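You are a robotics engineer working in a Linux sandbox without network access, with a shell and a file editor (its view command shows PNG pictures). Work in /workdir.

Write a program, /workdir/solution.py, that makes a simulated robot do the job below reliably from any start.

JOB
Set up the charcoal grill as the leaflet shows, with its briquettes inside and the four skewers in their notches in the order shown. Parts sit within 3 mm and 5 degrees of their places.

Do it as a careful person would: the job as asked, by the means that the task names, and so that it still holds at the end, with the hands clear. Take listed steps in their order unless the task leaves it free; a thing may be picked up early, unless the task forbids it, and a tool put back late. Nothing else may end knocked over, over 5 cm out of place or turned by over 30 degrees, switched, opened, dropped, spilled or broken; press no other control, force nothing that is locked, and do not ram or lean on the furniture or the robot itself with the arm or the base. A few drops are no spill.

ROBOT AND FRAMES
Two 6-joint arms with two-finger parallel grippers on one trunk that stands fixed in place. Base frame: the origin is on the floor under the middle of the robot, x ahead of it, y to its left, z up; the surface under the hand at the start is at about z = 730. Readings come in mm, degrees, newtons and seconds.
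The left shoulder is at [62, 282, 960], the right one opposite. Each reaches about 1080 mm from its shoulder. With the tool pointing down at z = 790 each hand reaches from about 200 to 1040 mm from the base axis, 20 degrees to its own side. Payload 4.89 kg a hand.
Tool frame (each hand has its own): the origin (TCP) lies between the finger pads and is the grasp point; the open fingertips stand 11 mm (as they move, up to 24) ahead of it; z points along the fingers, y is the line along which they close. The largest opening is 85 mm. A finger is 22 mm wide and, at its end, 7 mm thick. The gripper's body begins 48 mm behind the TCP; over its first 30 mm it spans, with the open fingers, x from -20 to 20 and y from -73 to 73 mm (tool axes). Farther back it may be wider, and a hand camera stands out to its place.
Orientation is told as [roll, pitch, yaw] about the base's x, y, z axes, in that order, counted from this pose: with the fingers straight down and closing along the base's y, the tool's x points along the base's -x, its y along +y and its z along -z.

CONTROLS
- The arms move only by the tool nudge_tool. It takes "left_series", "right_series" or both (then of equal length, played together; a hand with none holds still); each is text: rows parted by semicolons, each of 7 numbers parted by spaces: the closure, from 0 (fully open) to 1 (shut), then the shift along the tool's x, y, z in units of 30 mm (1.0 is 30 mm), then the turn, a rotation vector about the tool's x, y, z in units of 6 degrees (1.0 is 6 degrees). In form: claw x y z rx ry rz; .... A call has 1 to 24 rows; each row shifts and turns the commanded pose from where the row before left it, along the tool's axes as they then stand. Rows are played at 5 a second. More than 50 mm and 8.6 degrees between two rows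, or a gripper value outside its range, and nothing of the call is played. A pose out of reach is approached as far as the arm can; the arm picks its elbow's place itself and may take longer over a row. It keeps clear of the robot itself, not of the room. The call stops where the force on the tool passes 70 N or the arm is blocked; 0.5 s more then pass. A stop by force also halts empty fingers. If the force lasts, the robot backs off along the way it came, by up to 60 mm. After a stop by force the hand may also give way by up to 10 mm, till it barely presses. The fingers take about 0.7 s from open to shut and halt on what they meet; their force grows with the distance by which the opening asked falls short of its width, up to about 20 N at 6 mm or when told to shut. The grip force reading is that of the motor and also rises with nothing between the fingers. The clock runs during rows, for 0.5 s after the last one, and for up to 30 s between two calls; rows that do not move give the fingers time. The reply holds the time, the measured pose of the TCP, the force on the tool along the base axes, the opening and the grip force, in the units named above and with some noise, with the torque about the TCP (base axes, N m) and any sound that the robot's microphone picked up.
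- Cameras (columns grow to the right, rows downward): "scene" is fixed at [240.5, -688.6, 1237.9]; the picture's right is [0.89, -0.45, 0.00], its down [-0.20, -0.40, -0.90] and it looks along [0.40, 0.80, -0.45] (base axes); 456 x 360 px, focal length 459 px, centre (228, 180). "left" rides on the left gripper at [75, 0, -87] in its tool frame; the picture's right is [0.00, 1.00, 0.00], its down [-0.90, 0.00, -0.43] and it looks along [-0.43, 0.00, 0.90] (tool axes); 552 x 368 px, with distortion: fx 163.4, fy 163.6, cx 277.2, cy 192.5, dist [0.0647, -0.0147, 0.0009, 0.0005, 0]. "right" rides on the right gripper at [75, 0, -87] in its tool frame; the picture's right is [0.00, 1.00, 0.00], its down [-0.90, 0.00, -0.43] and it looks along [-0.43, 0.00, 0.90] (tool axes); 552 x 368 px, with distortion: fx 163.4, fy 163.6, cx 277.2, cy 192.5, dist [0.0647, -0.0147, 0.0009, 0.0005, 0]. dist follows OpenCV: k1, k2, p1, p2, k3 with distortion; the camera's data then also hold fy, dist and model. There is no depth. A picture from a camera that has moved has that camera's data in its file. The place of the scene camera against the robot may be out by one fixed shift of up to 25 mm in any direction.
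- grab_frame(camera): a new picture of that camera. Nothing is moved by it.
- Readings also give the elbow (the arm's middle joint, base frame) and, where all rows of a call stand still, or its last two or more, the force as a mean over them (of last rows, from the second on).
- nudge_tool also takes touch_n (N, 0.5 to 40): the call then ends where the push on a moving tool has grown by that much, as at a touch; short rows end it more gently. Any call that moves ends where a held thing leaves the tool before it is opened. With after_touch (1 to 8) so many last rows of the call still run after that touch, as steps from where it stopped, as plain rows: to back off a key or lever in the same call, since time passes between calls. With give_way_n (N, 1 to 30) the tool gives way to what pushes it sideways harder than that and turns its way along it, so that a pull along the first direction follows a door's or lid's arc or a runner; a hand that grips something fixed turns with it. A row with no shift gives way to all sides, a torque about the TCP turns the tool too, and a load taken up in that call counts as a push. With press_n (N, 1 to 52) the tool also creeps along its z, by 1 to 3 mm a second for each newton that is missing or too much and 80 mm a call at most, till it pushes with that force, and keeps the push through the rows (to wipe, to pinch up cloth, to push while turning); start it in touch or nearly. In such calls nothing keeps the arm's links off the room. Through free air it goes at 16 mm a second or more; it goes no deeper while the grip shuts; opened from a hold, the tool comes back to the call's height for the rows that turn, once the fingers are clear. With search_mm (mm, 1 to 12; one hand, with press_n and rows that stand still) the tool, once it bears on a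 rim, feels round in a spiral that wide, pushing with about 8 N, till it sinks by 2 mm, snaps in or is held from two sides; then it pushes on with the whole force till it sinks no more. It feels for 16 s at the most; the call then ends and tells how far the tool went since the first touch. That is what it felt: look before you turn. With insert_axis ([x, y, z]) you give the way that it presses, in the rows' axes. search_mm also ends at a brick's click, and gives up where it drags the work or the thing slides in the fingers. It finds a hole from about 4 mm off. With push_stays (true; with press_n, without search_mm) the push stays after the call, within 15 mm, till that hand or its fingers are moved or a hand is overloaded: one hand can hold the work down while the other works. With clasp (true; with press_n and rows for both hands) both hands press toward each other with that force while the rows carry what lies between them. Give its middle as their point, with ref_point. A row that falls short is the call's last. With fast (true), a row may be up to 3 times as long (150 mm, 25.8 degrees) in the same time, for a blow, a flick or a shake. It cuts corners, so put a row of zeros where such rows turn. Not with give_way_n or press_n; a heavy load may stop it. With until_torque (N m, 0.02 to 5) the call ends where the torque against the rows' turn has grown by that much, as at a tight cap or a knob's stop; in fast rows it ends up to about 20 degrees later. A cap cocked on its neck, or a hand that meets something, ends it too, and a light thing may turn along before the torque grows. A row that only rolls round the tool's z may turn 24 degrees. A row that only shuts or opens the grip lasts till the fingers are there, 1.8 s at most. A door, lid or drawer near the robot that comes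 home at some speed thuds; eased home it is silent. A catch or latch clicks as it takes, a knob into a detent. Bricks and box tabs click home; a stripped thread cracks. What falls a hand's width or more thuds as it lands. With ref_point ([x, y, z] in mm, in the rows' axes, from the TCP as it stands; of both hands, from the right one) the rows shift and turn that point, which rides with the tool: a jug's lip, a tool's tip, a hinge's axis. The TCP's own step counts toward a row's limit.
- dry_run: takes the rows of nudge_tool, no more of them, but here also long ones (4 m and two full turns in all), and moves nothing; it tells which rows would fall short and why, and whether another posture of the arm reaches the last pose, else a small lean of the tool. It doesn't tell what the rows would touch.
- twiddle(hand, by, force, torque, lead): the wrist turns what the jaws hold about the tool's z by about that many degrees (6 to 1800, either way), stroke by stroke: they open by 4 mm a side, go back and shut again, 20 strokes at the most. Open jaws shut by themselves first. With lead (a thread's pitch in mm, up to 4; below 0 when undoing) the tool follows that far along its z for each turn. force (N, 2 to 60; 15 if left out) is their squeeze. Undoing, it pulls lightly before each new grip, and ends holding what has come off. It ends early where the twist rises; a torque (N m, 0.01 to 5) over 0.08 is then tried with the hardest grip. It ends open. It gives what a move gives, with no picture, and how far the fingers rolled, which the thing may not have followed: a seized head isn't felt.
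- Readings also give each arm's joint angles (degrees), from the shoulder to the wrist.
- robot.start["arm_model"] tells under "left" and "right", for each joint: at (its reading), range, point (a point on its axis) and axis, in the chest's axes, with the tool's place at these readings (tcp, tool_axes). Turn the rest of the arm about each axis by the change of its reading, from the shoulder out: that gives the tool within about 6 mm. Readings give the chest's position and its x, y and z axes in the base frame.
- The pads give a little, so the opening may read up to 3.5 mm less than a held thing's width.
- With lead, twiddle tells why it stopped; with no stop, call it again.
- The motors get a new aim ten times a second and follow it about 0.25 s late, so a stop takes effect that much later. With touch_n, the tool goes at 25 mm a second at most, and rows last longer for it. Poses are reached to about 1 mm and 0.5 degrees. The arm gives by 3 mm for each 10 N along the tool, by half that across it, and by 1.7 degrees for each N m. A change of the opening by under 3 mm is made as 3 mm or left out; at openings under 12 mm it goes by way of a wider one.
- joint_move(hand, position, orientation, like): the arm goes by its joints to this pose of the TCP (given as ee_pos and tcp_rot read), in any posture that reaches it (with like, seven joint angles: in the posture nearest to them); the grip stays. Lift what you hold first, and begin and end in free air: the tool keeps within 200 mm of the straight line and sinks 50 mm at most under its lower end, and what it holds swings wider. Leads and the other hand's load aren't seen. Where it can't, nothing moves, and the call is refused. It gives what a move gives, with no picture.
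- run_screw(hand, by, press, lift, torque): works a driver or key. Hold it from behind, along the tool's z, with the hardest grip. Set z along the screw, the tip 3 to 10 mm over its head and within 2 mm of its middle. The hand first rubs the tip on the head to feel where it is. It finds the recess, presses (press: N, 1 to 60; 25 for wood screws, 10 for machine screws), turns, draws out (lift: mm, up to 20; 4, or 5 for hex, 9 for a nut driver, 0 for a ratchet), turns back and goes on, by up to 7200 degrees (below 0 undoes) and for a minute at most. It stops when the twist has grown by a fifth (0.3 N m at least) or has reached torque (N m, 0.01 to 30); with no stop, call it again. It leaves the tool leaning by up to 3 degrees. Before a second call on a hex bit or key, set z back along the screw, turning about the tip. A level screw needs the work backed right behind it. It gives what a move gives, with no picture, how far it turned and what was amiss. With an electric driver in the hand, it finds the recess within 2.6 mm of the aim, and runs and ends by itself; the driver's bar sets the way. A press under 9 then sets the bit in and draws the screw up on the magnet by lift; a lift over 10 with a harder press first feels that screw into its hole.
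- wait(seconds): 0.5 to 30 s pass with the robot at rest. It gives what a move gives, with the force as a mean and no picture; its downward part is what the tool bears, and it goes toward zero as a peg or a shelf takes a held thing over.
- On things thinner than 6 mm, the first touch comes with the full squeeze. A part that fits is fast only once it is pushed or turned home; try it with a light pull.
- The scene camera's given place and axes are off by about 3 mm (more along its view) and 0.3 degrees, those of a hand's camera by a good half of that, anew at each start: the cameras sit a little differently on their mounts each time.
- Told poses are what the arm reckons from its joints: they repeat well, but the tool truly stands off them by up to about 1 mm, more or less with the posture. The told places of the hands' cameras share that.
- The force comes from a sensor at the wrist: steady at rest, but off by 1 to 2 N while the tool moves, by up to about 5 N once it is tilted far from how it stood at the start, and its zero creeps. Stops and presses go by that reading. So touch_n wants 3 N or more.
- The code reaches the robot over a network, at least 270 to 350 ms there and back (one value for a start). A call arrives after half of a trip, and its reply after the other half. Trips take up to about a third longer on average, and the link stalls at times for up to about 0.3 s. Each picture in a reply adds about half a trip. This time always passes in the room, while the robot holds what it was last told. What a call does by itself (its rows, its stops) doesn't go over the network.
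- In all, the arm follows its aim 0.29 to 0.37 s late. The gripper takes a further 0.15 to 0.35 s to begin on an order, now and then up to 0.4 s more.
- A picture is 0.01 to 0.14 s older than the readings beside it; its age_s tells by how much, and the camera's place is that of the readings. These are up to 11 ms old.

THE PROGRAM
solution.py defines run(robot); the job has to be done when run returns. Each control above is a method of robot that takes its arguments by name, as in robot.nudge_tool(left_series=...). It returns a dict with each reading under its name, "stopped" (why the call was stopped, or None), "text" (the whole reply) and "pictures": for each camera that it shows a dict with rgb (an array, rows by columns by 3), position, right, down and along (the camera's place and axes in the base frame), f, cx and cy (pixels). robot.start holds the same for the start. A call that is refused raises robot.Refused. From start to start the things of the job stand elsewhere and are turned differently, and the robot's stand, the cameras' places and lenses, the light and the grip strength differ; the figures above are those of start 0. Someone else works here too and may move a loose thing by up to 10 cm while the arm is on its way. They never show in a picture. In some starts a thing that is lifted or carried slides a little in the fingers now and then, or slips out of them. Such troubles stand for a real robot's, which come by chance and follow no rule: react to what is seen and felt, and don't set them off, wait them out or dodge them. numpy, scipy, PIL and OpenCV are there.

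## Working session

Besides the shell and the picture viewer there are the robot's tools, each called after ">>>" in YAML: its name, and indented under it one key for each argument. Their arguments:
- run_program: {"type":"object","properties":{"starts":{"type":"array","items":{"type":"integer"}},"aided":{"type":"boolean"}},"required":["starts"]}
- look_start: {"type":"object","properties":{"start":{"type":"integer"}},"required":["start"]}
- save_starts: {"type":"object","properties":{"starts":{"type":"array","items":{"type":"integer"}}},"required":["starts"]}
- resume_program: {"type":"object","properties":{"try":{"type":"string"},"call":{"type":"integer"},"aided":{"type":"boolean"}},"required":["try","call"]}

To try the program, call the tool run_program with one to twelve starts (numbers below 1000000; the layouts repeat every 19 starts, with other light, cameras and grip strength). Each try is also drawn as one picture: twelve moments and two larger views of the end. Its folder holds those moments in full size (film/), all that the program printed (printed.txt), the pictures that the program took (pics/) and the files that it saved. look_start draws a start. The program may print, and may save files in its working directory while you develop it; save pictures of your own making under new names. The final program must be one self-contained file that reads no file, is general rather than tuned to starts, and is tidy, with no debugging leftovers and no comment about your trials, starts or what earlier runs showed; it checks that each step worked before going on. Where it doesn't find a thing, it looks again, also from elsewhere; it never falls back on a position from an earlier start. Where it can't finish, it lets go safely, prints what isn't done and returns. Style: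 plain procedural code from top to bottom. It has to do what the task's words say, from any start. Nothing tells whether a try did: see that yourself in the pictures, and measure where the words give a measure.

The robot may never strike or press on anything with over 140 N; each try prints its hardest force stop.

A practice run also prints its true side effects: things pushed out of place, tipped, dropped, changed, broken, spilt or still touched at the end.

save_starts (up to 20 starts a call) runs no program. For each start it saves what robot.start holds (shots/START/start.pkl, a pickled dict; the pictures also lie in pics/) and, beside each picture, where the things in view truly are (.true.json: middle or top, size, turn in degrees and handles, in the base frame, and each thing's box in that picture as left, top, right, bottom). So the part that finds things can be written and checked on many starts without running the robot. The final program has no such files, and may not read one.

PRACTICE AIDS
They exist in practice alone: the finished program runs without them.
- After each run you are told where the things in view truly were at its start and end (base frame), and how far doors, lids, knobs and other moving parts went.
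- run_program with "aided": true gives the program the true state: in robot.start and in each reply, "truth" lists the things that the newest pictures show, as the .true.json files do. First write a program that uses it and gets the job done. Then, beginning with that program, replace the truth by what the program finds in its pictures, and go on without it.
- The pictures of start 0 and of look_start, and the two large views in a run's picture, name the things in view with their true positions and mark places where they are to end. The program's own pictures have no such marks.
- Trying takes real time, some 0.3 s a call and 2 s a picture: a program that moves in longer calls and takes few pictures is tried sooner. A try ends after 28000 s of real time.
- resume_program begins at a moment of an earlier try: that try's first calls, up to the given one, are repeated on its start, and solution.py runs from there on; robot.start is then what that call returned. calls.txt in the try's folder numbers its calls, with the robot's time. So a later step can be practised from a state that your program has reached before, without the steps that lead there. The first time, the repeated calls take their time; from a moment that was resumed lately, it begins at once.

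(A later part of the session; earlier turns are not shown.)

```bash
cd /workdir && cat src/f_motion.py src/e_search.py
```

```text
# ---------------------------------------------------------------- moving the arms

TRAVEL_HEIGHT = 128.0


def balls_along(start, end, radius, count):
    return np.c_[np.linspace(start, end, count), np.full(count, radius)]


@cache
def gripper_balls(opening):
    y, tip = opening / 2, -finger_reach(opening)
    finger = np.vstack([balls_along((x, y + 3.8, tip + 3.8), (x, y + 3.8, tip + 38), 4.0, 8) for x in (-7.5, -2.5, 2.5, 7.5)]
                       + [balls_along((x, y + 7, tip + 18), (x, y + 8, tip + 38), 6.0, 4) for x in (-5, 5)]
                       + [balls_along((x, y + 8, tip + 44), (x, y + 25, tip + 52), 8.0, 4) for x in (-7, 7)]
                       + [balls_along((x, y + 8, tip + 46), (x, 14, 78), 9.0, 5) for x in (-11, 11)]
                       + [balls_along((0, y + 22, tip + 58), (0, 55, 78), 15.0, 3)])
    body = np.vstack([balls_along((0, 0, 90), (0, 0, 190), 42.0, 5),
                      [[-75, 0, 90, 22], [-80, 0, 104, 32], [-50, 0, 110, 25], [42, 0, 110, 25]]])
    return np.vstack([finger, finger * [1, -1, 1, 1], body])


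def hand_balls(frame, opening, load):
    """The hand at a pose, as balls. The load is given by its corners, in the hand's frame."""
    balls = np.vstack([gripper_balls(opening), np.c_[np.reshape(load, (-1, 3)), np.zeros(len(load))]])
    return np.c_[carried(frame, balls[:, :3]), balls[:, 3]]


def posture(hand, frame):
    """The arm with its elbow up: heading, roll of the last joint, distance from shoulder to wrist, and its links as balls."""
    side, up = SIDE[hand], frame[:3, 2]
    foot, wrist = np.array([60, 420 * side, 960]), frame[:3, 3] + 242 * up
    span = wrist - foot
    heading = np.arctan2(span[1], span[0]) + side * np.arcsin(min(134 / np.hypot(*span[:2]), 1))
    ahead, left = np.array([np.cos(heading), np.sin(heading), 0]), np.array([-np.sin(heading), np.cos(heading), 0])
    link = unit(np.cross(left, up))
    bend = wrist - 100 * link
    forward, upward = (bend - foot) @ ahead, bend[2] - foot[2]
    stretch = np.hypot(forward, upward)
    rise = np.arctan2(upward, forward) + np.arccos(min((425 ** 2 + stretch ** 2 - 392 ** 2) / (850 * stretch), 1))
    elbow = foot + 425 * (np.cos(rise) * ahead + [0, 0, np.sin(rise)]) - 7 * side * left
    outer = bend + 127 * side * left
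    links = np.vstack([balls_along(elbow, outer, 60.0, 7), balls_along(outer, bend, 58.0, 3), balls_along(bend, wrist, 56.0, 3)])
    roll = np.arctan2(frame[:3, 0] @ np.cross(up, link), frame[:3, 0] @ link)
    return np.degrees(heading), np.degrees(roll), stretch, links


def room_solids():
    """Table, side wall, back wall, the shelf on it, the counter to the right, and the leaflet."""
    front, back, right, left = state['table']
    return [box(front, back, right, left, 0, TABLE), box(-500, back, left, left + 200, 0, 2000),
            box(back, back + 200, -1000, left, 0, 2000), box(front + 500, back, right + 130, left, 1235, 1265),
            box(front - 100, back, -1000, right, 0, 900), *solids_of(each for each in state['things'] if each['name'] == 'leaflet')]


def freedom(hand, frame, opening, obstacles, load=()):
    """How much room the arm has at a pose, in mm at the fingers; negative if it can't be there."""
    _, roll, stretch, links = posture(hand, frame)
    limits = min((808 - stretch) / 4, (171 - abs(roll)) / 2)
    if limits < 0:
        return limits
    return min(limits, (clearance(links, obstacles) - 10) / 4, clearance(hand_balls(frame, opening, load), obstacles))


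def travel_pose(frame, opening, load=()):
    """The pose, raised or lowered until the hand and its load pass over everything on the table."""
    balls = hand_balls(frame, opening, load)
    tops = [top_of(thing) + 18 for thing in others_than(state['held'] and state['held']['thing']) if thing['name'] != 'leaflet']
    return raised(frame, max([TABLE + TRAVEL_HEIGHT, *tops]) - (balls[:, 2] - balls[:, 3]).min())


def drawn_back(frame, height):
    """The hand's pose that much higher; over the first stretch the pads keep to their planes."""
    closing = frame[:3, 1]
    return pose(*min(height, 30) * unit([0, 0, 1] - closing[2] * closing)) @ raised(frame, max(height - 30, 0))


def coordinates(hand, frame):
    """Position, lean and turn of a pose; the turn is counted so that the last joint stays within its range."""
    axis = np.cross([0, 0, 1], frame[:3, 2])
    lean = unit(axis) * np.degrees(np.arctan2(np.linalg.norm(axis), frame[2, 2]))
    turn = yaw_of(nudged(np.eye(4), [0, 0, 0, *-lean]) @ frame)
    heading, roll = posture(hand, frame)[:2]
    return np.r_[frame[:3, 3], lean[:2], turn + 360 * round((heading + roll - turn) / 360)]


def pose_at(values):
    return nudged(pose(*values[:3]), [0, 0, 0, *values[3:5], 0]) @ pose(yaw=values[5])


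def path(first, last, step=42.0):
    """Poses between two sets of coordinates, one for each row, starting and ending gently."""
    span = last - first
    count = int(np.ceil(1.3 * max(np.linalg.norm(span[:3]) / step, (np.linalg.norm(span[3:5]) + abs(span[5])) / 8, 0.5)))
    shares = np.arange(1, count + 1) / count
    return [pose_at(first + span * share) for share in shares - 0.045 * np.sin(2 * np.pi * shares)]


def read_pose(hand):
    roll, pitch, yaw = state['reply'][hand + '_tcp_rot']
    return pose(*state['reply'][hand + '_ee_pos'], yaw, pitch, roll)


def width(hand):
    return state['reply'][hand + '_grip_width']


def holding(plan):
    return max(plan['across'] - 6, plan['squeeze'] + 0.9) < width(plan['hand']) < plan['across'] + 3


def play(hand, frames, still=2, **options):
    """Takes the hand through the poses, one a row. Returns why it stopped short, or None."""
    closure = 1 - state['opening'][hand] / FULL_OPENING
    frames = frames + [[state['aim'][hand], *frames][-1]] * still
    for first in range(0, len(frames), 24):
        aims = frames[first:first + 24]
        changes = [change_between(a, b) for a, b in zip([state['aim'][hand], *aims], aims)]
        rows = [' '.join('%.5f' % value for value in (closure, *change * [-1, 1, -1, -1, 1, -1] / [30, 30, 30, 6, 6, 6]))
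                for change in changes]
        state['reply'] = state['robot'].nudge_tool(**{hand + '_series': '; '.join(rows)}, **options)
        stopped = state['reply']['stopped']
        if not stopped and np.any(np.abs(change_between(aims[-1], read_pose(hand))) > [15, 15, 15, 5, 5, 5]):
            stopped = 'fell short'
        slipped = state['held'] and ('left the tool' in (stopped or '') or not holding(state['held']))
        state['aim'][hand] = read_pose(hand) if stopped else aims[-1]
        if slipped:
            raise Slipped
        if stopped:
            return stopped
    return None


def move(hand, goal, step=42.0, **options):
    return play(hand, path(coordinates(hand, state['aim'][hand]), coordinates(hand, goal), step), **options)


def set_opening(hand, opening):
    state['opening'][hand] = opening
    play(hand, [], still=4)


def open_space(hand):
    """A place over the table where the arm is free to turn."""
    return np.array([state['table'][0] + 230, state['table'][3] - 450 + 120 * SIDE[hand]])


def travel(hand, goal, load=()):
    """Goes to the goal over the things on the table, by the way that leaves enough room."""
    first, last = coordinates(hand, state['aim'][hand]), coordinates(hand, goal)
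    safe = max(travel_pose(frame, width(hand), load)[2, 3] for frame in [state['aim'][hand], *path(first, last)])
    start, end = (np.r_[each[:2], max(each[2], safe), each[3:]] for each in (first, last))
    middle, obstacles, best, best_room = open_space(hand), room_solids(), None, -np.inf
    for way in ([], [np.r_[start[:3], end[3:]]], [np.r_[end[:3], start[3:]]], [np.r_[middle, start[2:]], np.r_[middle, end[2:]]]):
        stops = [first, start, *way, end, last]
        frames = [frame for a, b in zip(stops, stops[1:]) if np.abs(b - a).max() > 0.01 for frame in path(a, b)]
        room = min((freedom(hand, frame, width(hand), obstacles, load) for frame in frames), default=0)
        if room > best_room + 0.5:
            best, best_room = frames, room
        if room > 8:
            break
    if best_room < -8:
        raise Trouble('the %s arm finds no free way' % hand)
    if play(hand, best):
        raise Trouble('the %s arm was stopped on its way' % hand)


def look(hand):
    picture = state['robot'].grab_frame(camera=hand)['pictures'][hand]
    state['aim'][hand] = told_camera(picture) @ inverse(state['told mount'][hand])
    return make_view(hand, picture, state['aim'][hand], width(hand))


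def look_from(hand, goal):
    """A picture from the pose, or from as near to it as the arm has room."""
    nearer = (pose(*share * (open_space(hand) - goal[:2, 3])) @ goal for share in np.linspace(0, 1, 21))
    travel(hand, next((frame for frame in nearer if freedom(hand, frame, width(hand), room_solids()) > 2), goal))
    return look(hand)


def told_camera(picture):
    camera = pose(*picture['position'])
    camera[:3, :3] = Rotation.from_matrix(np.transpose([picture['right'], picture['down'], picture['along']])).as_matrix()
    return camera


def take_turn(hand):
    """Parks the other arm, high and out of the way."""
    for other in SIDE:
        if other != hand and state['parked'] != other:
            park(other)
            state['parked'] = other


def park(hand):
    travel(hand, pose(345, min(state['table'][3] - 220, 480) if hand == 'left' else -400, 1080))


# ---------------------------------------------------------------- searching the table

CELL = 2.0


def marks(model, tones):
    """Where a plan view shows the model's holes, darker than all round them, or if it has none, its colour."""
    if not model['holes']:
        return np.maximum(likeness(model, tones) - likeness(model, np.zeros(3)), 0)
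    brightness = cv2.GaussianBlur(tones[..., 0], (0, 0), 0.6)
    around = np.min([np.roll(brightness, np.rint(step[:2]).astype(int), (0, 1)) for step in ring(0, 0, 3.6, 0, 8)], 0)
    return cv2.dilate(np.clip((around - brightness) / 0.15, 0, 1), np.ones((3, 3)))


def plan_view(views, bounds, height, model, known=()):
    """The views laid onto a level plane: per cell the edge direction (angle doubled, two layers) and the model's marks."""
    x0, x1, y0, y1 = bounds
    y, x = np.mgrid[y0:y1:CELL, x0:x1:CELL]
    points = np.dstack([x, y, np.full_like(x, height)])
    layers, weights = np.zeros((*x.shape, 3), np.float32), np.full(x.shape, 2e-3, np.float32)
    for view in views:
        seen = carried(inverse(view['camera']), points)
        pixels = project(view['lens'], seen)
        steepness = (view['camera'][2, 3] - height) / np.linalg.norm(seen, axis=2)
        covered = np.isfinite(first_hit(placed(inverse(view['camera']), known), np.zeros(3), view['rays'].reshape(-1, 3)))
        bare = sample(1 - covered.reshape(view['rays'].shape[:2]).astype(np.float32), pixels / 2)
        weight = cv2.erode((sample(view['free'], pixels) * bare > 0.9).astype(np.float32), np.ones((5, 5))) * steepness ** 6
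        tones = sample(view['tones'], pixels)
        smooth = cv2.GaussianBlur(tones * np.float32([1, 0.5, 0.5]), (0, 0), 0.5)
        dy, dx = np.gradient(smooth, axis=(0, 1))
        power = (dx * dx + dy * dy).sum(2) + 0.05 ** 2
        edges = np.dstack([(dx * dx - dy * dy).sum(2) / power, 2 * (dx * dy).sum(2) / power])
        layers += weight[..., None] * np.dstack([edges, marks(model, tones)])
        weights += weight
    return layers / weights[..., None]


def footprint(solids, origin, shape):
    cells = np.zeros(shape, np.uint8)
    for each in solids:
        cv2.fillConvexPoly(cells, cv2.convexHull(np.rint((each['corners'][:, :2] - origin) / CELL).astype(np.int32)), 1)
    return cells


def stencil(solids, marked):
    """What plan_view shows of the solids, as weights for its three layers, and the height at which it shows best."""
    points, directions, _ = visible_edges(solids, np.array([0, 0, 1e4]), 1e-4)
    level = np.percentile(points[:, 2], 40)
    near = np.abs(points[:, 2] - level) < 8
    half = int(np.linalg.norm(points[:, :2], axis=1).max() / CELL) + 8
    doubled = -(directions[near, 0] + 1j * directions[near, 1]) ** 2
    edges = np.zeros((2 * half + 1, 2 * half + 1, 2), np.float32)
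    columns, rows = (np.rint(points[near, :2] / CELL).astype(int) + half).T
    edges[rows, columns] = np.c_[doubled.real, doubled.imag]
    edges = cv2.GaussianBlur(edges, (0, 0), 0.8)
    inside = footprint(marked, (-half * CELL, -half * CELL), edges.shape[:2])
    around = cv2.dilate(inside, np.ones((11, 11))) - cv2.dilate(inside, np.ones((3, 3)))
    colour = inside / inside.sum() - around / around.sum()
    return np.dstack([edges / np.linalg.norm(edges, axis=2).sum(), colour]).astype(np.float32), level


def likely_places(name, rest, views, bounds, taken, count):
    """The best matches of a thing within the bounds; rest gives its height and how it lies, before it is turned."""
    weights, level = stencil(placed(rest, KINDS[name]['solids']), placed(rest, KINDS[name]['holes'] or KINDS[name]['solids']))
    margin = weights.shape[0] // 2
    wider = np.array(bounds) + CELL * margin * np.array([-1, 1, -1, 1])
    layers = plan_view(views, wider, level, KINDS[name], taken)
    front, back, right, left = state['table']
    layers[footprint([box(front + 8, back, right + 14, left - 14, 0, 1)], wider[::2], layers.shape[:2]) == 0] = 0
    layers = cv2.split(layers)
    yaws = np.arange(-90, 90, 3)
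    scores = []
    for yaw in yaws:
        a, b, colour = cv2.split(cv2.warpAffine(weights, cv2.getRotationMatrix2D((margin, margin), -float(yaw), 1), weights.shape[:2]))
        cos, sin = np.float32([np.cos(np.radians(2 * yaw)), np.sin(np.radians(2 * yaw))])
        turned = (a * cos - b * sin, a * sin + b * cos, colour)
        scores.append(sum(cv2.matchTemplate(layer, part, cv2.TM_CCORR) for layer, part in zip(layers, turned)))
    best, best_yaw = np.max(scores, 0), yaws[np.argmax(scores, 0)]
    rows, columns = np.nonzero(best == cv2.dilate(best, np.ones((11, 11))))
    order = np.argsort(-best[rows, columns])[:count]
    return [(pose(bounds[0] + CELL * c, bounds[2] + CELL * r, 0, best_yaw[r, c]) @ rest, best[r, c])
            for r, c in zip(rows[order], columns[order])]


def nearest_views(views, frame, count=4):
    return sorted(views, key=lambda view: np.linalg.norm(view['camera'][:3, 3] - frame[:3, 3])
                  + 200 * (1 - sample(view['free'], project(view['lens'], carried(inverse(view['camera']) @ frame, [[[0, 0, 10]]])))[0, 0]))[:count]


def solids_of(things):
    return [each for thing in things for each in placed(thing['pose'], KINDS[thing['name']]['solids'])]


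def middle_of(name, frame):
    return carried(frame, KINDS[name]['middle'])


def top_of(thing):
    return carried(thing['pose'], KINDS[thing['name']]['corners'])[:, 2].max()


def most_alike(name, frame, before):
    """Of the poses in which a thing looks the same, the one that is most upright and most like the one before."""
    return max((frame @ each for each in KINDS[name]['symmetries']),
               key=lambda each: 4 * each[2, 2] + np.trace(before[:3, :3].T @ each[:3, :3]))


def neighbours(things, frame, distance=260):
    return [thing for thing in things if np.linalg.norm(thing['pose'][:2, 3] - frame[:2, 3]) < distance]


def judge(name, guess, views, others, slack=(6, 6, 1, 0.3, 0.3, 4)):
    """The fitted pose, with the shares of the thing's edges and of its colour that the views then show.

    The slack counts in level axes through the thing's middle.
    """
    views, blockers = nearest_views(views, guess), solids_of(neighbours(others, guess))
    pivot = inverse(guess) @ pose(*middle_of(name, guess), yaw_of(guess))
    frame, edges = fit(name, guess, views, slack, blockers, pivot)
    if name in SKEWERS:
        frame = max((frame @ pose(shift) for shift in range(-6, 7)), key=lambda each: colour_share(name, each, views, blockers))
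        frame, edges = fit(name, frame, views, np.minimum(slack, 1), blockers, pivot)
    return frame, edges, colour_share(name, frame, views, blockers)


def usual_rest(name):
    return pose(z=TABLE + HEIGHT_IN[HOLDER.get(name)])


def find(name, views, bounds, others, rest=None):
    """The thing's pose within the bounds (x0, x1, y0, y1), apart from the other things; None if it doesn't show."""
    taken = [placed(thing['pose'], [KINDS[thing['name']]['hull']])[0] for thing in others if HOLDER.get(name) != thing['name']]
    best, best_merit = None, 0
    for guess, match in likely_places(name, usual_rest(name) if rest is None else rest, views, bounds, taken, 4):
        for turn in KINDS[name]['turns'] if name == 'full rack' else [np.eye(4)]:
            frame, edges, colour = judge(name, guess @ turn, views, others)
            if edges > 0.45 and colour > 0.35 and match + edges + colour > best_merit:
                best, best_merit = frame, match + edges + colour
    return best
```

```bash
cd /workdir && cat src/e_tumble.py src/d_fit.py src/c_camera.py
```

```text
# ---------------------------------------------------------------- searching for a part that has fallen

HUNT_REACH = 330


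@cache
def outlines(name):
    """For viewing directions all round a part: points of its edges with their directions, and points of its faces."""
    model, random = KINDS[name], np.random.default_rng(0)
    heights, angles = np.linspace(-0.995, 0.995, 200), 2.39996 * np.arange(200)
    sides = np.c_[np.sqrt(1 - heights ** 2) * np.cos(angles), np.sqrt(1 - heights ** 2) * np.sin(angles), heights]
    solids, seen = placed(pose(*-model['middle']), model['solids']), []
    for eye in 280 * sides:
        points, directions, _ = visible_edges(solids, eye, 0.006)
        rays = unit(random.uniform(-1, 1, (1500, 3)) * np.ptp(model['corners'], axis=0) / 2 - eye)
        depths = first_hit(solids, eye, rays)
        faces = (eye + rays * np.minimum(depths, 999)[:, None])[np.isfinite(depths)]
        kept = np.linspace(0, len(points) - 1, 48).astype(int)
        seen.append(np.vstack([points[kept] + directions[kept], points[kept], np.resize(faces, (24, 3))]))
    return np.float32(sides), np.float32(seen)


def evidence(name, view, others):
    """What a view shows beyond the other things: the distance to an edge of each direction, the part's colour, and the depth."""
    eye, tones, shape = view['camera'][:3, 3], view['tones'][::2, ::2], view['free'].shape
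    rays = view['rays'].reshape(-1, 3) @ view['camera'][:3, :3].T
    depth, explained = np.full(tones.shape[:2], 9999.0), np.full(tones.shape[:2], likeness(KINDS[name], np.zeros(3)))
    for thing in others:
        reach = first_hit(solids_of([thing]), eye, rays).reshape(depth.shape)
        explained = np.where(reach < depth, likeness(KINDS[thing['name']], tones), explained)
        depth = np.minimum(depth, reach)
    colour = likeness(KINDS[name], tones) * (1.4 - 0.9 * explained) - 0.4
    dx, dy = (cv2.Sobel(view['image'], cv2.CV_32F, *order) * 4 / (1.5 + view['grain']) for order in ((1, 0), (0, 1)))
    edges = cv2.Canny(np.int16(dx), np.int16(dy), 20, 36, L2gradient=True) * (view['free'] > 0.99)
    across = np.arctan2(2 * (dx * dy).sum(2), (dx * dx - dy * dy).sum(2)) / 2
    known = project(view['lens'], carried(inverse(view['camera']), visible_edges(solids_of(others), eye, 0.005)[0]))
    bare = np.ones(shape, np.uint8)
    bare[tuple(np.clip(np.rint(known[:, ::-1]).astype(int), 0, np.subtract(shape, 1)).T)] = 0
    edges *= cv2.erode(bare, np.ones((3, 3)))
    distances = [cv2.distanceTransform(np.uint8((edges == 0) | (np.abs(np.cos(across - along)) > 0.3)), cv2.DIST_L2, 3)
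                 for along in np.arange(12) * np.pi / 12]
    return {'view': view, 'distances': np.array(distances), 'colour': np.float32(colour),
            'depth': np.float32(depth * (view['free'][::2, ::2] > 0.9))}


def agreement(name, middles, turns, evidences, blur):
    """How well the part explains the evidence, for many places of its middle and turns (matrices) at once."""
    sides, seen = outlines(name)
    total = np.zeros(len(middles))
    for each in evidences:
        camera, (rows, columns) = each['view']['camera'], each['view']['free'].shape
        side = (np.einsum('nji,nj->ni', turns, camera[:3, 3] - middles) @ sides.T).argmax(1)
        points = seen[side] @ np.float32(turns.transpose(0, 2, 1) @ camera[:3, :3]) + np.float32(carried(inverse(camera), middles))[:, None]
        pixels = project(each['view']['lens'], points)
        along = pixels[:, :48] - pixels[:, 48:96]
        direction = np.rint(np.arctan2(along[..., 1], along[..., 0]) * 12 / np.pi).astype(int) % 12
        x, y = np.moveaxis(np.clip(pixels[:, 48:] + 0.5, 0, [columns - 1, rows - 1]).astype(int), 2, 0)
        shown = np.linalg.norm(points[:, 48:], axis=2) < each['depth'][y // 2, x // 2] + 5
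        on_edge = np.exp(-0.5 * (each['distances'][direction, y[:, :48], x[:, :48]] / blur) ** 2)
        total += ((on_edge - 0.15) * shown[:, :48]).mean(1) + 0.6 * (each['colour'][y[:, 48:] // 2, x[:, 48:] // 2] * shown[:, 48:]).mean(1)
    return total / len(evidences)


def height_map(things, centre):
    y, x = np.mgrid[-HUNT_REACH:HUNT_REACH:CELL, -HUNT_REACH:HUNT_REACH:CELL]
    depths = first_hit(solids_of(things), np.r_[centre, TABLE + 1e5], unit(np.c_[x.ravel(), y.ravel(), np.full(x.size, -1e5)]))
    return cv2.erode(np.float32(TABLE + np.maximum(1e5 - depths, 0)).reshape(x.shape), np.ones((3, 3)))


def hunt(name, views, centre, others):
    """Poses in which the part may lie or lean near the centre, the likeliest first: random ones, bettered step by step."""
    model, random = KINDS[name], np.random.default_rng(0)
    others = neighbours(others, pose(*centre), 400)
    evidences, heights = [evidence(name, view, others) for view in views], height_map(others, centre)
    skin = random.permutation(outlines(name)[1][:, 48:].reshape(-1, 3))[:120]

    def rate(middles, turns, blur):
        points = skin @ np.float32(turns.transpose(0, 2, 1))
        cells = np.clip((points[..., :2] + np.float32(middles[:, None, :2] - centre + HUNT_REACH)) / CELL + 0.5, 0, len(heights) - 1).astype(int)
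        lowest = (heights[cells[..., 1], cells[..., 0]] - points[..., 2]).max(1)
        middles[:, 2] = np.maximum(middles[:, 2], lowest)
        return agreement(name, middles, turns, evidences, blur) - (middles[:, 2] - lowest) / 150

    def turned(vectors):
        return Rotation.from_rotvec(vectors, degrees=True).as_matrix()

    count = 60000
    middles = np.c_[centre + random.normal(0, 65, (count, 2)), np.zeros(count)]
    turns = (turned(random.normal(0, random.choice([0, 8, 25], (count, 1)), (count, 3))) @ turned(random.uniform(0, [0, 0, 360], (count, 3)))
             @ random.choice([rest[:3, :3] for rest in model['rests']], count))
    scores = np.concatenate([rate(middles[first:first + 5000], turns[first:first + 5000], 6) for first in range(0, count, 5000)])
    for kept, blur, step, rounds in ((3000, 5, 7, 10), (1000, 3, 4, 25), (300, 2, 2, 40), (80, 1.2, 1, 60)):
        best = np.argsort(-scores)[:kept]
        middles, turns = middles[best], turns[best]
        scores = rate(middles, turns, blur)
        for _ in range(rounds):
            steps = random.normal(0, step, (kept, 6)) * (random.random((kept, 6)) < 0.5)
            new_middles, new_turns = middles + steps[:, :3], turns @ turned(steps[:, 3:] * 80 / np.hypot(*[np.roll(np.ptp(skin, axis=0), k) for k in (1, 2)]))
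            new_scores = rate(new_middles, new_turns, blur)
            better = new_scores > scores
            middles[better], turns[better], scores[better] = new_middles[better], new_turns[better], new_scores[better]
    frames = np.tile(np.eye(4), (len(scores), 1, 1))
    frames[:, :3, :3], frames[:, :3, 3] = turns, middles
    return [(frames[index] @ pose(*-model['middle']), scores[index]) for index in np.argsort(-scores)]

# ---------------------------------------------------------------- fitting a model's edges to pictures

def visible_edges(solids, eye, spacing, blockers=()):
    """Points of the outlines and sharp edges seen from the eye, about spacing (radians) apart.

    With them come their directions, and on which side they are brighter where that is known.
    """
    starts, ends, shades = [], [], []
    for each in solids:
        planes, (a, b, f, g) = each['planes'], each['edges'].T
        front = planes[:, :3] @ eye + planes[:, 3] > 0
        sharp = (planes[f, :3] * planes[g, :3]).sum(1) < 0.45
        shown = (front[f] != front[g]) | (front[f] & sharp)
        starts.append(each['corners'][a[shown]])
        ends.append(each['corners'][b[shown]])
        shades.append(each['shade'] * np.sign(np.cross(ends[-1] - eye, starts[-1] - eye) @ (each['corners'].mean(0) - eye)))
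    starts, ends = np.vstack(starts), np.vstack(ends)
    shares = np.r_[0, np.cumsum(np.linalg.norm(unit(starts - eye) - unit(ends - eye), axis=1) / spacing + 1e-9)]
    edge, along = np.divmod(np.interp(np.arange(0.5, shares[-1]), shares, np.arange(len(shares))), 1)
    edge = edge.astype(int)
    points = starts[edge] + along[:, None] * (ends - starts)[edge]
    clear = first_hit([*solids, *blockers], eye, unit(points - eye)) > np.linalg.norm(points - eye, axis=1) - 0.4
    return points[clear], unit(ends - starts)[edge[clear]], np.concatenate(shades)[edge[clear]]


def edge_profiles(view, to_camera, points, directions, shades, offsets):
    """For edge points: how they shift across the edge with the model's pose, and the picture's contrast at offsets."""
    lens = view['lens']
    pixels = project(lens, carried(to_camera, points))
    along = unit(project(lens, carried(to_camera, points + 0.1 * directions)) - pixels)
    across = along[:, ::-1] * [1, -1]
    shifts = np.stack([((project(lens, carried(nudged(to_camera, 0.02 * step), points)) - pixels) * across).sum(1) / 0.02
                       for step in np.eye(6)], 1)
    lines = pixels[:, None] + offsets[None, :, None] * across[:, None]
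    contrast = sum(sample(view['image'], lines + side * along[:, None] + 0.6 * across[:, None])
                   - sample(view['image'], lines + side * along[:, None] - 0.6 * across[:, None]) for side in (-1, 0, 1))
    expected = contrast.sum(2) * shades[:, None] >= 0
    return shifts, expected * np.linalg.norm(contrast, axis=2) / 6.24 / (1.5 + view['grain'])


def align(shifts, contrast, offsets, slack, centre, widely):
    """The change of pose that brings the edge points onto the strongest contrast, and the share that then lies on some."""
    rows, step = np.arange(len(shifts)), offsets[1] - offsets[0]
    strength = contrast ** 2 / (1 + contrast ** 2)
    inner = contrast[:, 1:-1]
    peak = (inner >= contrast[:, :-2]) & (inner > contrast[:, 2:]) & (inner > 0.7)
    bend = np.minimum(contrast[:, :-2] - 2 * inner + contrast[:, 2:], -1e-6)
    peak_at = offsets[1:-1] + step * np.clip(0.5 * (contrast[:, :-2] - contrast[:, 2:]) / bend, -0.5, 0.5)
    scaled = shifts * slack
    leverage = (scaled @ inverse(scaled.T @ scaled + 0.02 * len(rows) * np.eye(6)) * scaled).sum(1)
    importance = 0.4 / len(rows) + 0.6 * leverage / leverage.sum()
    change = np.zeros(6)
    if widely:
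        ridges = (peak * (0.7 * strength[:, 1:-1] + 0.3 * inner / (inner + 5))).astype(np.float32)
        random = np.random.default_rng(0)
        for share in (1.0, 0.35, 0.12):
            width = max(0.7, np.median(np.abs(shifts) @ slack) * share / 6) / step
            reach = np.arange(-int(2 * width), int(2 * width) + 1)
            hills = np.max([np.roll(ridges, k, 1) * np.exp(-0.5 * (k / width) ** 2) for k in reach], 0)
            trials = np.vstack([change, change + share * slack * random.uniform(-1, 1, (1200, 6))])
            columns = np.clip(np.rint((trials @ shifts.T - offsets[1]) / step).astype(int), 0, hills.shape[1] - 1)
            scores = hills[rows, columns] @ importance - 0.01 * (((trials - centre) / slack) ** 2).sum(1)
            change = trials[scores.argmax()]
    for width in (1.2, 0.8, 0.6, 0.5, 0.5, 0.5):
        misses = peak_at - (shifts @ change)[:, None]
        merit = peak * strength[:, 1:-1] * np.sqrt(inner) / (1 + (misses / width) ** 2)
        nearest = merit.argmax(1)
        miss = misses[rows, nearest]
        weight = (peak * strength[:, 1:-1])[rows, nearest] / (1 + (miss / width) ** 2) ** 2
        weighted = shifts.T * weight * min(2.0, 600 / len(rows))
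        change = change + np.linalg.solve(weighted @ shifts + np.diag(slack ** -2.0), weighted @ miss + (centre - change) / slack ** 2)
    return change, importance @ (peak[rows, nearest] & (np.abs(miss) < 0.9))


def fit_edges(edges_seen, guess, views, slack):
    """Fits a pose, within about the slack (three shifts, three turns, in its own axes), to the views.

    edges_seen(frame, eye) gives what visible_edges does. Returns the pose and the share of edges found.
    """
    frame, slack, found = guess, np.array(slack, float), 0.0
    for widely in (True, False):
        tracks = []
        for view in views:
            to_camera = inverse(view['camera']) @ frame
            points, directions, shades = edges_seen(frame, inverse(to_camera)[:3, 3])
            shown = sample(view['free'], project(view['lens'], carried(to_camera, points))[None])[0] > 0.9 if len(points) else []
            if np.sum(shown) >= 8:
                tracks.append((view, to_camera, points[shown], directions[shown], shades[shown]))
        if not tracks:
            return guess, 0.0
        probe = np.vstack([edge_profiles(*track, np.zeros(1))[0] for track in tracks])
        reach = min(45, np.percentile(np.linalg.norm(probe * slack, axis=1), 90)) + 3 if widely else 3
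        offsets = np.arange(-reach, reach + 0.1, 0.4)
        shifts, contrast = map(np.vstack, zip(*[edge_profiles(*track, offsets) for track in tracks]))
        change, found = align(shifts, contrast, offsets, slack, change_between(frame, guess), widely)
        frame = nudged(frame, change)
    return frame, found


def fit(name, guess, views, slack, blockers=(), pivot=np.eye(4), fittings=()):
    """Fits a thing, with any further solids on it, to the views. The slack counts in the axes of the pivot, a frame on the thing."""
    spacing, results = 0.012 * np.sqrt(len(views)), []
    for roll in KINDS[name]['rolls']:
        solids = placed(inverse(pivot) @ roll, [*KINDS[name]['solids'], *fittings])
        results.append(fit_edges(lambda frame, eye: visible_edges(solids, eye, spacing, placed(inverse(frame), blockers)),
                                 guess @ pivot, views, slack))
    frame, found = max(results, key=lambda result: result[1])
    return frame @ inverse(pivot), found


def colour_share(name, frame, views, blockers=()):
    """How much of what should show the thing in the views has its colour."""
    model, shares = KINDS[name], []
    for view in views:
        to_model = inverse(frame) @ view['camera']
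        eye, rays = to_model[:3, 3], view['rays'] @ to_model[:3, :3].T
        widest = (unit(model['corners'] - eye) @ unit(-eye)).min()
        near = (rays @ unit(-eye) > widest) & (view['free'][::2, ::2] > 0.9)
        depth = first_hit(model['solids'], eye, rays[near])
        hit = np.isfinite(depth)
        shown = depth[hit] < first_hit(placed(inverse(frame), blockers), eye, rays[near][hit])
        shares.extend(likeness(model, view['tones'][::2, ::2][near][hit][shown]))
    return np.mean(shares) if len(shares) > 5 else 0.0


def calibrate_camera(views):
    """The camera's mount, from where the fully open fingers show in its pictures."""
    edges = np.vstack([GRIPPER_EDGES, GRIPPER_EDGES * [1, -1, 1]])
    edges = carried(inverse(CAMERA_MOUNT), edges)
    points = np.vstack([edges[:, 0] + share * (edges[:, 1] - edges[:, 0]) for share in np.arange(0.05, 1, 0.1)])
    directions = np.tile(unit(edges[:, 1] - edges[:, 0]), (10, 1))
    bare = [dict(view, camera=np.eye(4), free=np.ones_like(view['free']), grain=view['grain'] - 0.7) for view in views]
    offset, found = fit_edges(lambda frame, eye: (points, directions, np.zeros(len(points))), np.eye(4), bare,
                              [5, 5, 9, 0.2, 0.2, 0.2])
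    return CAMERA_MOUNT @ inverse(offset), found


# ---------------------------------------------------------------- the gripper and its camera

CAMERA_MOUNT = pose(-75, 0, 87, pitch=-25.55) @ pose(yaw=90, roll=180)
# Edges of the left half of the fully open gripper, from which a camera's true mount is found.
GRIPPER_EDGES = np.array([
    [[-10.20, -44.49, -3.38], [-10.30, -44.44, 25.66]], [[11.85, -43.10, -3.11], [11.67, -43.02, 25.68]],
    [[-10.35, -48.26, 26.27], [-10.31, -43.94, 25.95]], [[-18.88, -30.11, 48.71], [-18.90, -22.33, 57.79]],
    [[-11.31, -14.26, 49.45], [-11.30, -8.47, 49.47]], [[-11.32, -5.75, 49.99], [-11.32, -0.60, 51.39]],
    [[-12.82, -73.15, 37.64], [-13.10, -69.82, 62.60]]])


def finger_reach(opening):
    """How far the fingertips stand ahead of the TCP."""
    return np.sqrt(57.5 ** 2 - (max(opening, 11.4) / 2 - 5.7) ** 2) - 33


def gripper_solids(opening):
    """The fingers and the palm, a little oversize."""
    y, tip = opening / 2, -finger_reach(opening)
    finger = [solid(slab(-11.5, 11.5, y - 0.3, y + 8, tip - 0.5) + slab(-11.5, 11.5, y - 0.3, y + 13, tip + 38)),
              solid(slab(-14, 14, y + 1, y + 15, tip + 36) + slab(-14, 14, y + 1, y + 31, tip + 47)
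                    + slab(-14, 14, y + 1, y + 32, tip + 58)),
              solid(slab(-19.5, 19.5, y + 1.5, y + 15, tip + 38.5) + slab(-19.5, 19.5, y + 1.5, y + 15, tip + 50)
                    + slab(-19.5, 19.5, 6, 21, 83)),
              solid(slab(-14, 14, y + 14, y + 32, tip + 52) + slab(-14, 14, 27, 70, 85))]
    palm = solid(slab(-11.5, 11.5, -18, 18, 48.7) + slab(-37, 37, -30, 30, 66) + slab(-38, 38, -38, 38, 95))
    return mirrored(finger, y=True) + [palm]


def project(lens, points):
    """Pixels of points given in the camera's frame; points far outside the view land outside the picture."""
    depth = np.maximum(points[..., 2], 1e-3)
    x, y = points[..., 0] / depth, points[..., 1] / depth
    k1, k2, p1, p2, k3 = lens['dist']
    r2 = np.minimum(x * x + y * y, 4.3)
    scale = np.where(r2 < 4.3, 1 + r2 * (k1 + r2 * (k2 + r2 * k3)), 3)
    return np.stack([lens['cx'] + lens['f'] * (x * scale + 2 * p1 * x * y + p2 * (r2 + 2 * x * x)),
                     lens['cy'] + lens['fy'] * (y * scale + p1 * (r2 + 2 * y * y) + 2 * p2 * x * y)], -1)


def pixel_rays(lens, shape):
    """The ray of every second pixel, in the camera's frame."""
    rows, columns = np.mgrid[0:shape[0]:2, 0:shape[1]:2]
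    matrix = np.array([[lens['f'], 0, lens['cx']], [0, lens['fy'], lens['cy']], [0, 0, 1]])
    flat = cv2.undistortPoints(np.stack([columns, rows], -1).reshape(-1, 1, 2).astype(float), matrix, np.array(lens['dist']))
    return unit(np.c_[flat[:, 0], np.ones(len(flat))]).reshape(*rows.shape, 3)


def make_view(hand, picture, where, opening):
    """A picture with all that is needed to compare models with it; where is the hand's pose."""
    mount = state['mount'][hand]
    image = cv2.GaussianBlur(picture['rgb'].astype(np.float32), (0, 0), 0.6)
    lens = {key: picture[key] for key in ('f', 'fy', 'cx', 'cy', 'dist')}
    rays = pixel_rays(lens, image.shape)
    hidden = np.isfinite(first_hit(gripper_solids(opening), mount[:3, 3], rays.reshape(-1, 3) @ mount[:3, :3].T))
    free = cv2.resize(1 - hidden.reshape(rays.shape[:2]).astype(np.float32), image.shape[1::-1])
    free[:3] = free[-3:] = free[:, :3] = free[:, -3:] = 0
    red, green, blue = np.moveaxis(np.log(image + 6), 2, 0)
    tones = np.dstack([(red + green + blue) / 3, red - green, green - blue])
    seen = tones[free > 0.5]
    grey = seen[np.linalg.norm(seen[:, 1:] - state['white'].get(hand, np.median(seen[:, 1:], 0)), axis=1) < 0.1]
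    table = np.r_[np.percentile(grey[:, 0], 65), np.median(grey[:, 1:], 0)]
    grain = np.median(np.linalg.norm(image[:200, 1:] - image[:200, :-1], axis=2)) / 1.73
    return {'hand': hand, 'where': where, 'mount': mount, 'camera': where @ mount, 'lens': lens, 'rays': rays, 'image': image,
            'free': free, 'tones': (tones - table).astype(np.float32), 'table': table, 'grain': grain}


def sample(image, pixels):
    pixels = np.clip(pixels, -9, 9000).astype(np.float32)
    return cv2.remap(image, pixels[..., 0], pixels[..., 1], cv2.INTER_LINEAR)


def likeness(model, tones):
    return np.exp(-0.5 * np.minimum(((tones - model['colour']) / model['spread']) ** 4, 50).sum(-1))
```

```bash
cd /workdir && cat dev/harness.py dev/inj.py dev/chain.py dev/stock.py dev/ev.sh; cat env.sh build.sh
```

```text
# ======== development harness
import pickle as _pk, traceback as _tb, time as _tm, re as _re
np.set_printoptions(precision=1, suppress=True, linewidth=200)
_LOG, _TXT = [], []
_NAMES = {'grill base':'base','ash pan':'pan','fire grate':'grate','charcoal briquette':'briquette','long clay wall':'long wall','short clay wall':'short wall','notched rail':'rail','tomato skewer':'tomato','shallot skewer':'shallot','garlic skewer':'garlic','chilli skewer':'pepper'}
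def _say(*a): _TXT.append('[%d %.0fs] ' % (len(_LOG), state.get('reply', {}).get('time_s', 0)) + _re.sub(r'\[ +', '[', _re.sub(r'(?<=\S) +', ' ', ' '.join(str(x) for x in a))))
def _p(f): return np.r_[f[:3, 3], Rotation.from_matrix(f[:3, :3]).as_euler('xyz', degrees=True)]
def _true(name, frame):
    T = [t for t in (state.get('_truth') or []) if _NAMES.get(t['name']) == name]
    if not T: return ''
    c = KINDS[name]['corners']; c = carried(frame, (c.min(0) + c.max(0)) / 2); t = min(T, key=lambda t: np.linalg.norm(t['centre'] - c))
    return 'ERR %s %.1f tilt %s/%.1f' % ((c - t['centre']) @ frame[:3, :3], (yaw_of(frame) - t['yaw'] - 90 * (name in SKEWERS) + 90) % 180 - 90, t['tilt'], np.degrees(np.arccos(min(1, abs(frame[2, 2])))))
class _Recorder:
    def __init__(self, robot): self.r = robot; self.start = robot.start; self.Refused = robot.Refused
    def __getattr__(self, method):
        def call(**kw):
            r = getattr(self.r, method)(**kw); _LOG.append((method, kw, _pack(r)))
            if method == 'grab_frame': state['_truth'] = r.get('truth')
            else:
                h = 'left' if 'left_series' in kw else 'right'; o = {k: v for k, v in kw.items() if 'series' not in k}
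                extra = [l for l in r['text'].split('\n') if not _re.match('time_s|left|right|chest|stopped', l)]
                if r['stopped'] or extra:
                    _say('   call', h, o, r[h + '_ee_pos'], 'F', r[h + '_force'], 'w', r[h + '_grip_width'], _re.sub(r'stopped in row (\d+).*as much as was asked.*', r'TOUCH \1', r['stopped'] or ''), extra or '')
            return r
        return call
def _pack(r):
    r = dict(r); r['pictures'] = {k: dict(p, rgb=cv2.imencode('.png', p['rgb'])[1]) for k, p in (r.get('pictures') or {}).items()}; return r
def _wrap(name, before=None, after=None):
    f = globals().get(name)
    if f is None: return
    def g(*a, **k):
        if before: before(*a, **k)
        r = f(*a, **k)
        if after: after(r, *a, **k)
        return r
    globals()[name] = g
_HELD, _STATES, _DROP = [], [], {}
def _held(r, plan, v):
    t = plan['thing']
    _say('  HELD', t['name'], r, 'd', change_between(plan['taken'], plan['held']), 'w', width(v['hand']), 'F', state['reply'][v['hand'] + '_grasp_force'], 'nominal', _true(t['name'], v['where'] @ plan['taken']))
    _HELD.append(dict(k=len(_LOG), name=t['name'], taken=plan['taken'], pinch=plan['pinch'], held=plan['held']))
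def _snap(tag, **k):
    _STATES.append(dict(k, tag=tag, k=len(_LOG), state=_pk.dumps({a: b for a, b in state.items() if a not in ('robot', 'reply', '_truth')})))
def _idx(t): return [t is e for e in state['things']].index(True)
def _hooks():
    _wrap('measure_table', None, lambda r: _say('table', np.array(state['table']), *[change_between(CAMERA_MOUNT, m) for m in state['mount'].values()]))
    _wrap('find', None, lambda r, n, *a, **k: _say('find', n, None if r is None else _p(r)))
    _wrap('take_stock', lambda h, t, *a, **k: (_say('!! TAKE STOCK', t['name'], _p(t['pose'])), _snap('stock', index=_idx(t), hand=h)),
          lambda r, h, t, *a, **k: (_say('!! STOCK ->', t['name'], _p(t['pose']), _true(t['name'], t['pose'])), _snap('stocked', index=_idx(t))))
    _wrap('locate', lambda t, *a: _say(' locate', t['name'], _p(t['pose']), 'placed' * (t['place'] is not None)), lambda r, t, *a: _say(' LOCATED', t['name'], '%.2f' % r, _p(t['pose']), 'placed' * (t['place'] is not None), _true(t['name'], t['pose'])))
    _wrap('next_move', lambda n: _snap('move', name=n), lambda r, n: _say('==== plan', n, _p(r['thing']['pose']), r['hand'], 'across', r['across'], 'tilts %.0f %.0f' % (tilt_of(r['thing']['pose'] @ r['take']), tilt_of(r['target'] @ r['hold'])), 'to', _p(r['target']) if r['place'] is None else _p(r['place'])[[0, 1, 5]], 'RELAY' if r['place'] is None else '', '%.1f' % r['cost']))
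    _wrap('judge', None, lambda r, n, g, V, *a, **k: state['table'] and len(_STATES) and _say('  judge%d' % len(V), n, 'd', change_between(g, r[0]), '%.2f %.2f' % r[1:3], _true(n, r[0]), _p(r[0]) if len(V) > 1 else ''))
    _wrap('fit', None, lambda r, n, g, V, *a, **k: (V[0]['camera'] is V[0]['mount'] or 'fittings' in k) and _say('    fit', n, 'd', change_between(g, r[0]), '%.2f' % r[1], _true(n, (np.eye(4) if 'fittings' in k else V[0]['where']) @ r[0])))
    _wrap('sight_in_hand', None, _held)
    _wrap('look', lambda h: state.update(_aim=state['aim'][h]), lambda r, h: _say(' look', h, _p(r['where']), 'vs aim', change_between(state['_aim'], r['where'])))
    _wrap('play', None, lambda r, *a, **k: r == 'fell short' and _say('!! FELL SHORT'))
    for n in ('pick_up', 'insert', 'set_down'): _wrap(n, None, lambda r, *a, n=n: _say(' %s ->' % n, r))
    _wrap('let_go', lambda plan: _say(' let go at', _p(inverse(the('base')['pose']) @ read_pose(plan['hand']) @ plan['held']), 'F', state['reply'][plan['hand'] + '_force']))
def _inject(groups, chance):
    """Opens the fingers at a random row of a carry, to imitate a slip."""
    rng = np.random.default_rng(int(sum(abs(v) for h in SIDE for v in state['reply'][h + '_ee_pos']) * 10)); names = groups[rng.integers(len(groups))]
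    _say('INJECT on', names); robot = state['robot']; nudge = robot.nudge_tool
    def arm(plan):
        t = plan['thing']; _DROP.clear()
        if t['name'] in names and not t.get('dropped') and rng.random() < chance.get(t['name'], 0.7): t['dropped'] = True; _DROP.update(call=rng.choice([0, 1, 2, 2, 2, 2, 3, 3]))
    _wrap('carry_out', arm)
    def nudge_tool(**kw):
        key = [k for k in kw if 'series' in k][0]; rows = [r.split() for r in kw[key].split(';')]
        moving = [i for i, r in enumerate(rows) if max(abs(float(v)) for v in r[1:]) > 0.1]
        if not (_DROP and state['held'] and len(moving) > 2): return nudge(**kw)
        _DROP['call'] -= 1
        if _DROP['call'] >= 0: return nudge(**kw)
        at = rng.choice(moving); rows = (rows + [['0'] * 7] * 3)[:min(at + 3, 24)]; h = key.split('_')[0]
        for r in rows[max(at - 1, 0):]: r[0] = '%.3f' % max(0, 1 - (width(h) + 12) / 85)
        _DROP.clear(); r = nudge(**dict(kw, **{key: '; '.join(' '.join(r) for r in rows)})); _say('!! DROPPED', state['held']['thing']['name'], 'row', at, r[h + '_ee_pos'])
        return dict(r, stopped='the held thing left the tool')
    robot.nudge_tool = nudge_tool
def _keep_going():
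    inner = assemble
    def outer():
        if _INJECT: _inject(*_INJECT)
        for _ in range(6):
            try: return inner()
            except Trouble as e:
                _say('!! TROUBLE', e); print('TROUBLE', e)
                if not _INJECT or state['held']: raise
                loose = [t for t in state['things'] if t['name'] == steps_left()[0] and t['place'] is None]; t = max(loose, key=lambda t: t['fallen'] + t['tries'])
                t['place'] = inverse(the('base')['pose']) @ t['pose']
    globals()['assemble'] = outer
_core_run, _INJECT, _RESUME = run, None, None
def _resume(robot):
    state.update(_pk.loads(_RESUME['state']), robot=robot, reply=robot.start if 'left_ee_pos' in robot.start else _RESUME['reply'])
    try:
        if _RESUME['tag'] == 'stock': take_stock(_RESUME['hand'], state['things'][_RESUME['index']])
        assemble()
    except Trouble as e: print('Not done', e)
def run(robot):
    _hooks(); _keep_going(); t = _tm.time()
    try: (_resume if _RESUME else _core_run)(_Recorder(robot))
    except Exception: _say(_tb.format_exc()); print(_tb.format_exc()[-600:])
    _say('real time %.0f cpu %.0f' % (_tm.time() - t, _tm.process_time()))
    _pk.dump(dict(start=_pack(robot.start), log=_LOG, held=_HELD, states=_STATES), open('log.pkl', 'wb')); open('log.txt', 'w').write('\n'.join(_TXT) + '\n')

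_INJECT = ([('pan', 'grate', 'briquette', 'rail'), ('short wall', 'long wall', 'tomato', 'pepper'), ('briquette', 'rail', *SKEWERS), ('pan', 'grate', 'short wall', 'long wall')], {'briquette': 0.5, 'pan': 1, 'grate': 1, 'rail': 1})
"""Plans the recovery of random fallen poses, without the robot."""
from dev.rl import *
def settled(name,rng,centre,others):
    H=height_map(others,centre); sk=np.vstack([outlines(name)[1][::4,48:].reshape(-1,3)[::6],KINDS[name]['corners']-KINDS[name]['middle']])
    def z(xy,R):
        p=sk@R.T; c=np.clip((p[:,:2]+xy-centre+HUNT_REACH)/CELL+.5,0,len(H)-1).astype(int); return (H[c[:,1],c[:,0]]-p[:,2]).max()
    xy=centre.copy(); R=(Rotation.from_euler('z',rng.normal(0,25)+yaw_of(the('rack')['pose']),degrees=True)*Rotation.from_rotvec(rng.normal(0,[50,15,0]),degrees=True)).as_matrix(); h=z(xy,R)
    for i in range(2500):
        s=(2.5 if i<1800 else .6); x2=xy+rng.normal(0,s,2)*(rng.random()<.6); R2=Rotation.from_rotvec(rng.normal(0,s,3)*(rng.random(3)<.6),degrees=True).as_matrix()@R; h2=z(x2,R2)
        if h2<h-0.12*np.linalg.norm(x2-xy)-1e-3: xy,R,h=x2,R2,h2
    f=np.eye(4); f[:3,:3]=R; f[:3,3]=*xy,h; return most_alike(name,f@pose(*-KINDS[name]['middle']),np.eye(4))
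def chain(t):
    s=''
    for k in range(9):
        try: p=next_move(t['name'])
        except Trouble: return s+' STUCK'
        e=p['thing']; s+=' %s%s/%.0f:%.0f>%.0f'%('' if e is t else '('+e['name'][:2]+')',p['across'],tilt_of(p['target']),tilt_of(e['pose']@p['take']),tilt_of(p['target']@p['hold']))
        settle(e,p['target'],True); e['place']=p['place']
        if e['name']=='rail' and p['place'] is None and 30<tilt_of(e['pose'])<50: settle(e,resting('rail',e['pose']@pose(roll=-np.sign(e['pose'][2,1])*42)),True)
        if p['place'] is not None and e is t: return s+' OK'
    return s+' LOOP'
def case(name,seed):
    rng=np.random.default_rng(seed); run='019_start%d'%rng.choice([312,314,316,317,318,323]); d=pickle.load(open('runs/%s/log.pkl'%run,'rb'))
    S=[s for s in d['states'] if s['tag']=='move' and s['name']==name]; state.update(pickle.loads(S[0]['state'])); 
    t=rng.choice([e for e in state['things'] if e['name']==name and e['place'] is None]); a=rng.random()**2
    c=(1-a)*t['pose'][:2,3]+a*the('base')['pose'][:2,3]+rng.normal(0,22,2)
    settle(t,settled(name,rng,c,others_than(t,the('leaflet'))),True); t['fallen']=True; return t
if __name__=='__main__':
    name=sys.argv[1]
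    for seed in range(int(sys.argv[2]),int(sys.argv[3])):
        t=case(name,seed); t0=time.time(); rel=inverse(the('base')['pose'])@t['pose']
        print(seed,middle_of(name,rel).round().astype(int),np.degrees(np.arcsin(t['pose'][2,:3])).round().astype(int),chain(t),'%.0fs'%(time.time()-t0),flush=True)
from dev.rl import *
def cases(run):
    r=Run(run); S=r.d['states']
    for i,s in enumerate(S):
        if s['tag']=='stock':
            e=next((x for x in S[i+1:] if x['tag']=='stocked'),None)
            if e: yield r,s,e
def load(r,s,e):
    V=[r.view(k) for k in r.looks if s['k']<k<=e['k']]
    state.update(pickle.loads(s['state'])); return state['things'][s['index']],V,pickle.loads(e['state'])['things']
def find_case(run,k):
    return next(c for c in cases(run) if c[2]['k']==k)
def show(V,name,f,scale=2,n=4):
    out=[]
    for v in V[:n]:
        im=overlay(v,[(name,f)],scale,crop=False); c=(project(v['lens'],carried(inverse(v['camera']),middle_of(name,f)))*scale).astype(int)
        im=cv2.copyMakeBorder(im,200,200,200,200,0); c=np.clip(c,0,[552*scale,368*scale]); out.append(im[c[1]+50:c[1]+350,c[0]:c[0]+400])
    return out
if __name__=='__main__':
    rows=[]
    for a in sys.argv[1:]:
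        run,k=a.split(':'); r,s,e=find_case(run,int(k)); t,V,after=load(r,s,e); o=show(V,t['name'],after[s['index']]['pose']); o+=[o[0]*0]*(4-len(o)); rows.append(np.hstack(o))
    cv2.imwrite('tmp/m.png',np.vstack(rows))
#!/bin/sh
# events of runs, without the parts that stayed placed
for d in "$@"; do echo "== $d"; awk '/ locate /{was=($0 ~ /placed/)} /LOCATED/{ if (was && $0 ~ /placed/) next } /INJECT|DROPPED|left the tool|LOCATED|TROUBLE|RELAY|blocked|gone|Error|FELL/{print}' runs/$d/log.txt | sed 's/stopped in row.*the held thing left.*/SLIP/; s/^\[\([0-9]*\) [0-9]*s\] */\1 /' | cut -c1-130 | head -${N:-40}; done
export OMP_NUM_THREADS=1 OPENBLAS_NUM_THREADS=1 PYTHONPATH=$PYTHONPATH:/workdir
cd /workdir
#!/bin/sh
cd /workdir; cat src/[a-y]_*.py > core.py
if [ "$1" = final ]; then cp core.py solution.py; else cat core.py dev/harness.py > solution.py; fi
python -c "import ast;ast.parse(open('/workdir/solution.py').read())"; wc -l core.py
```

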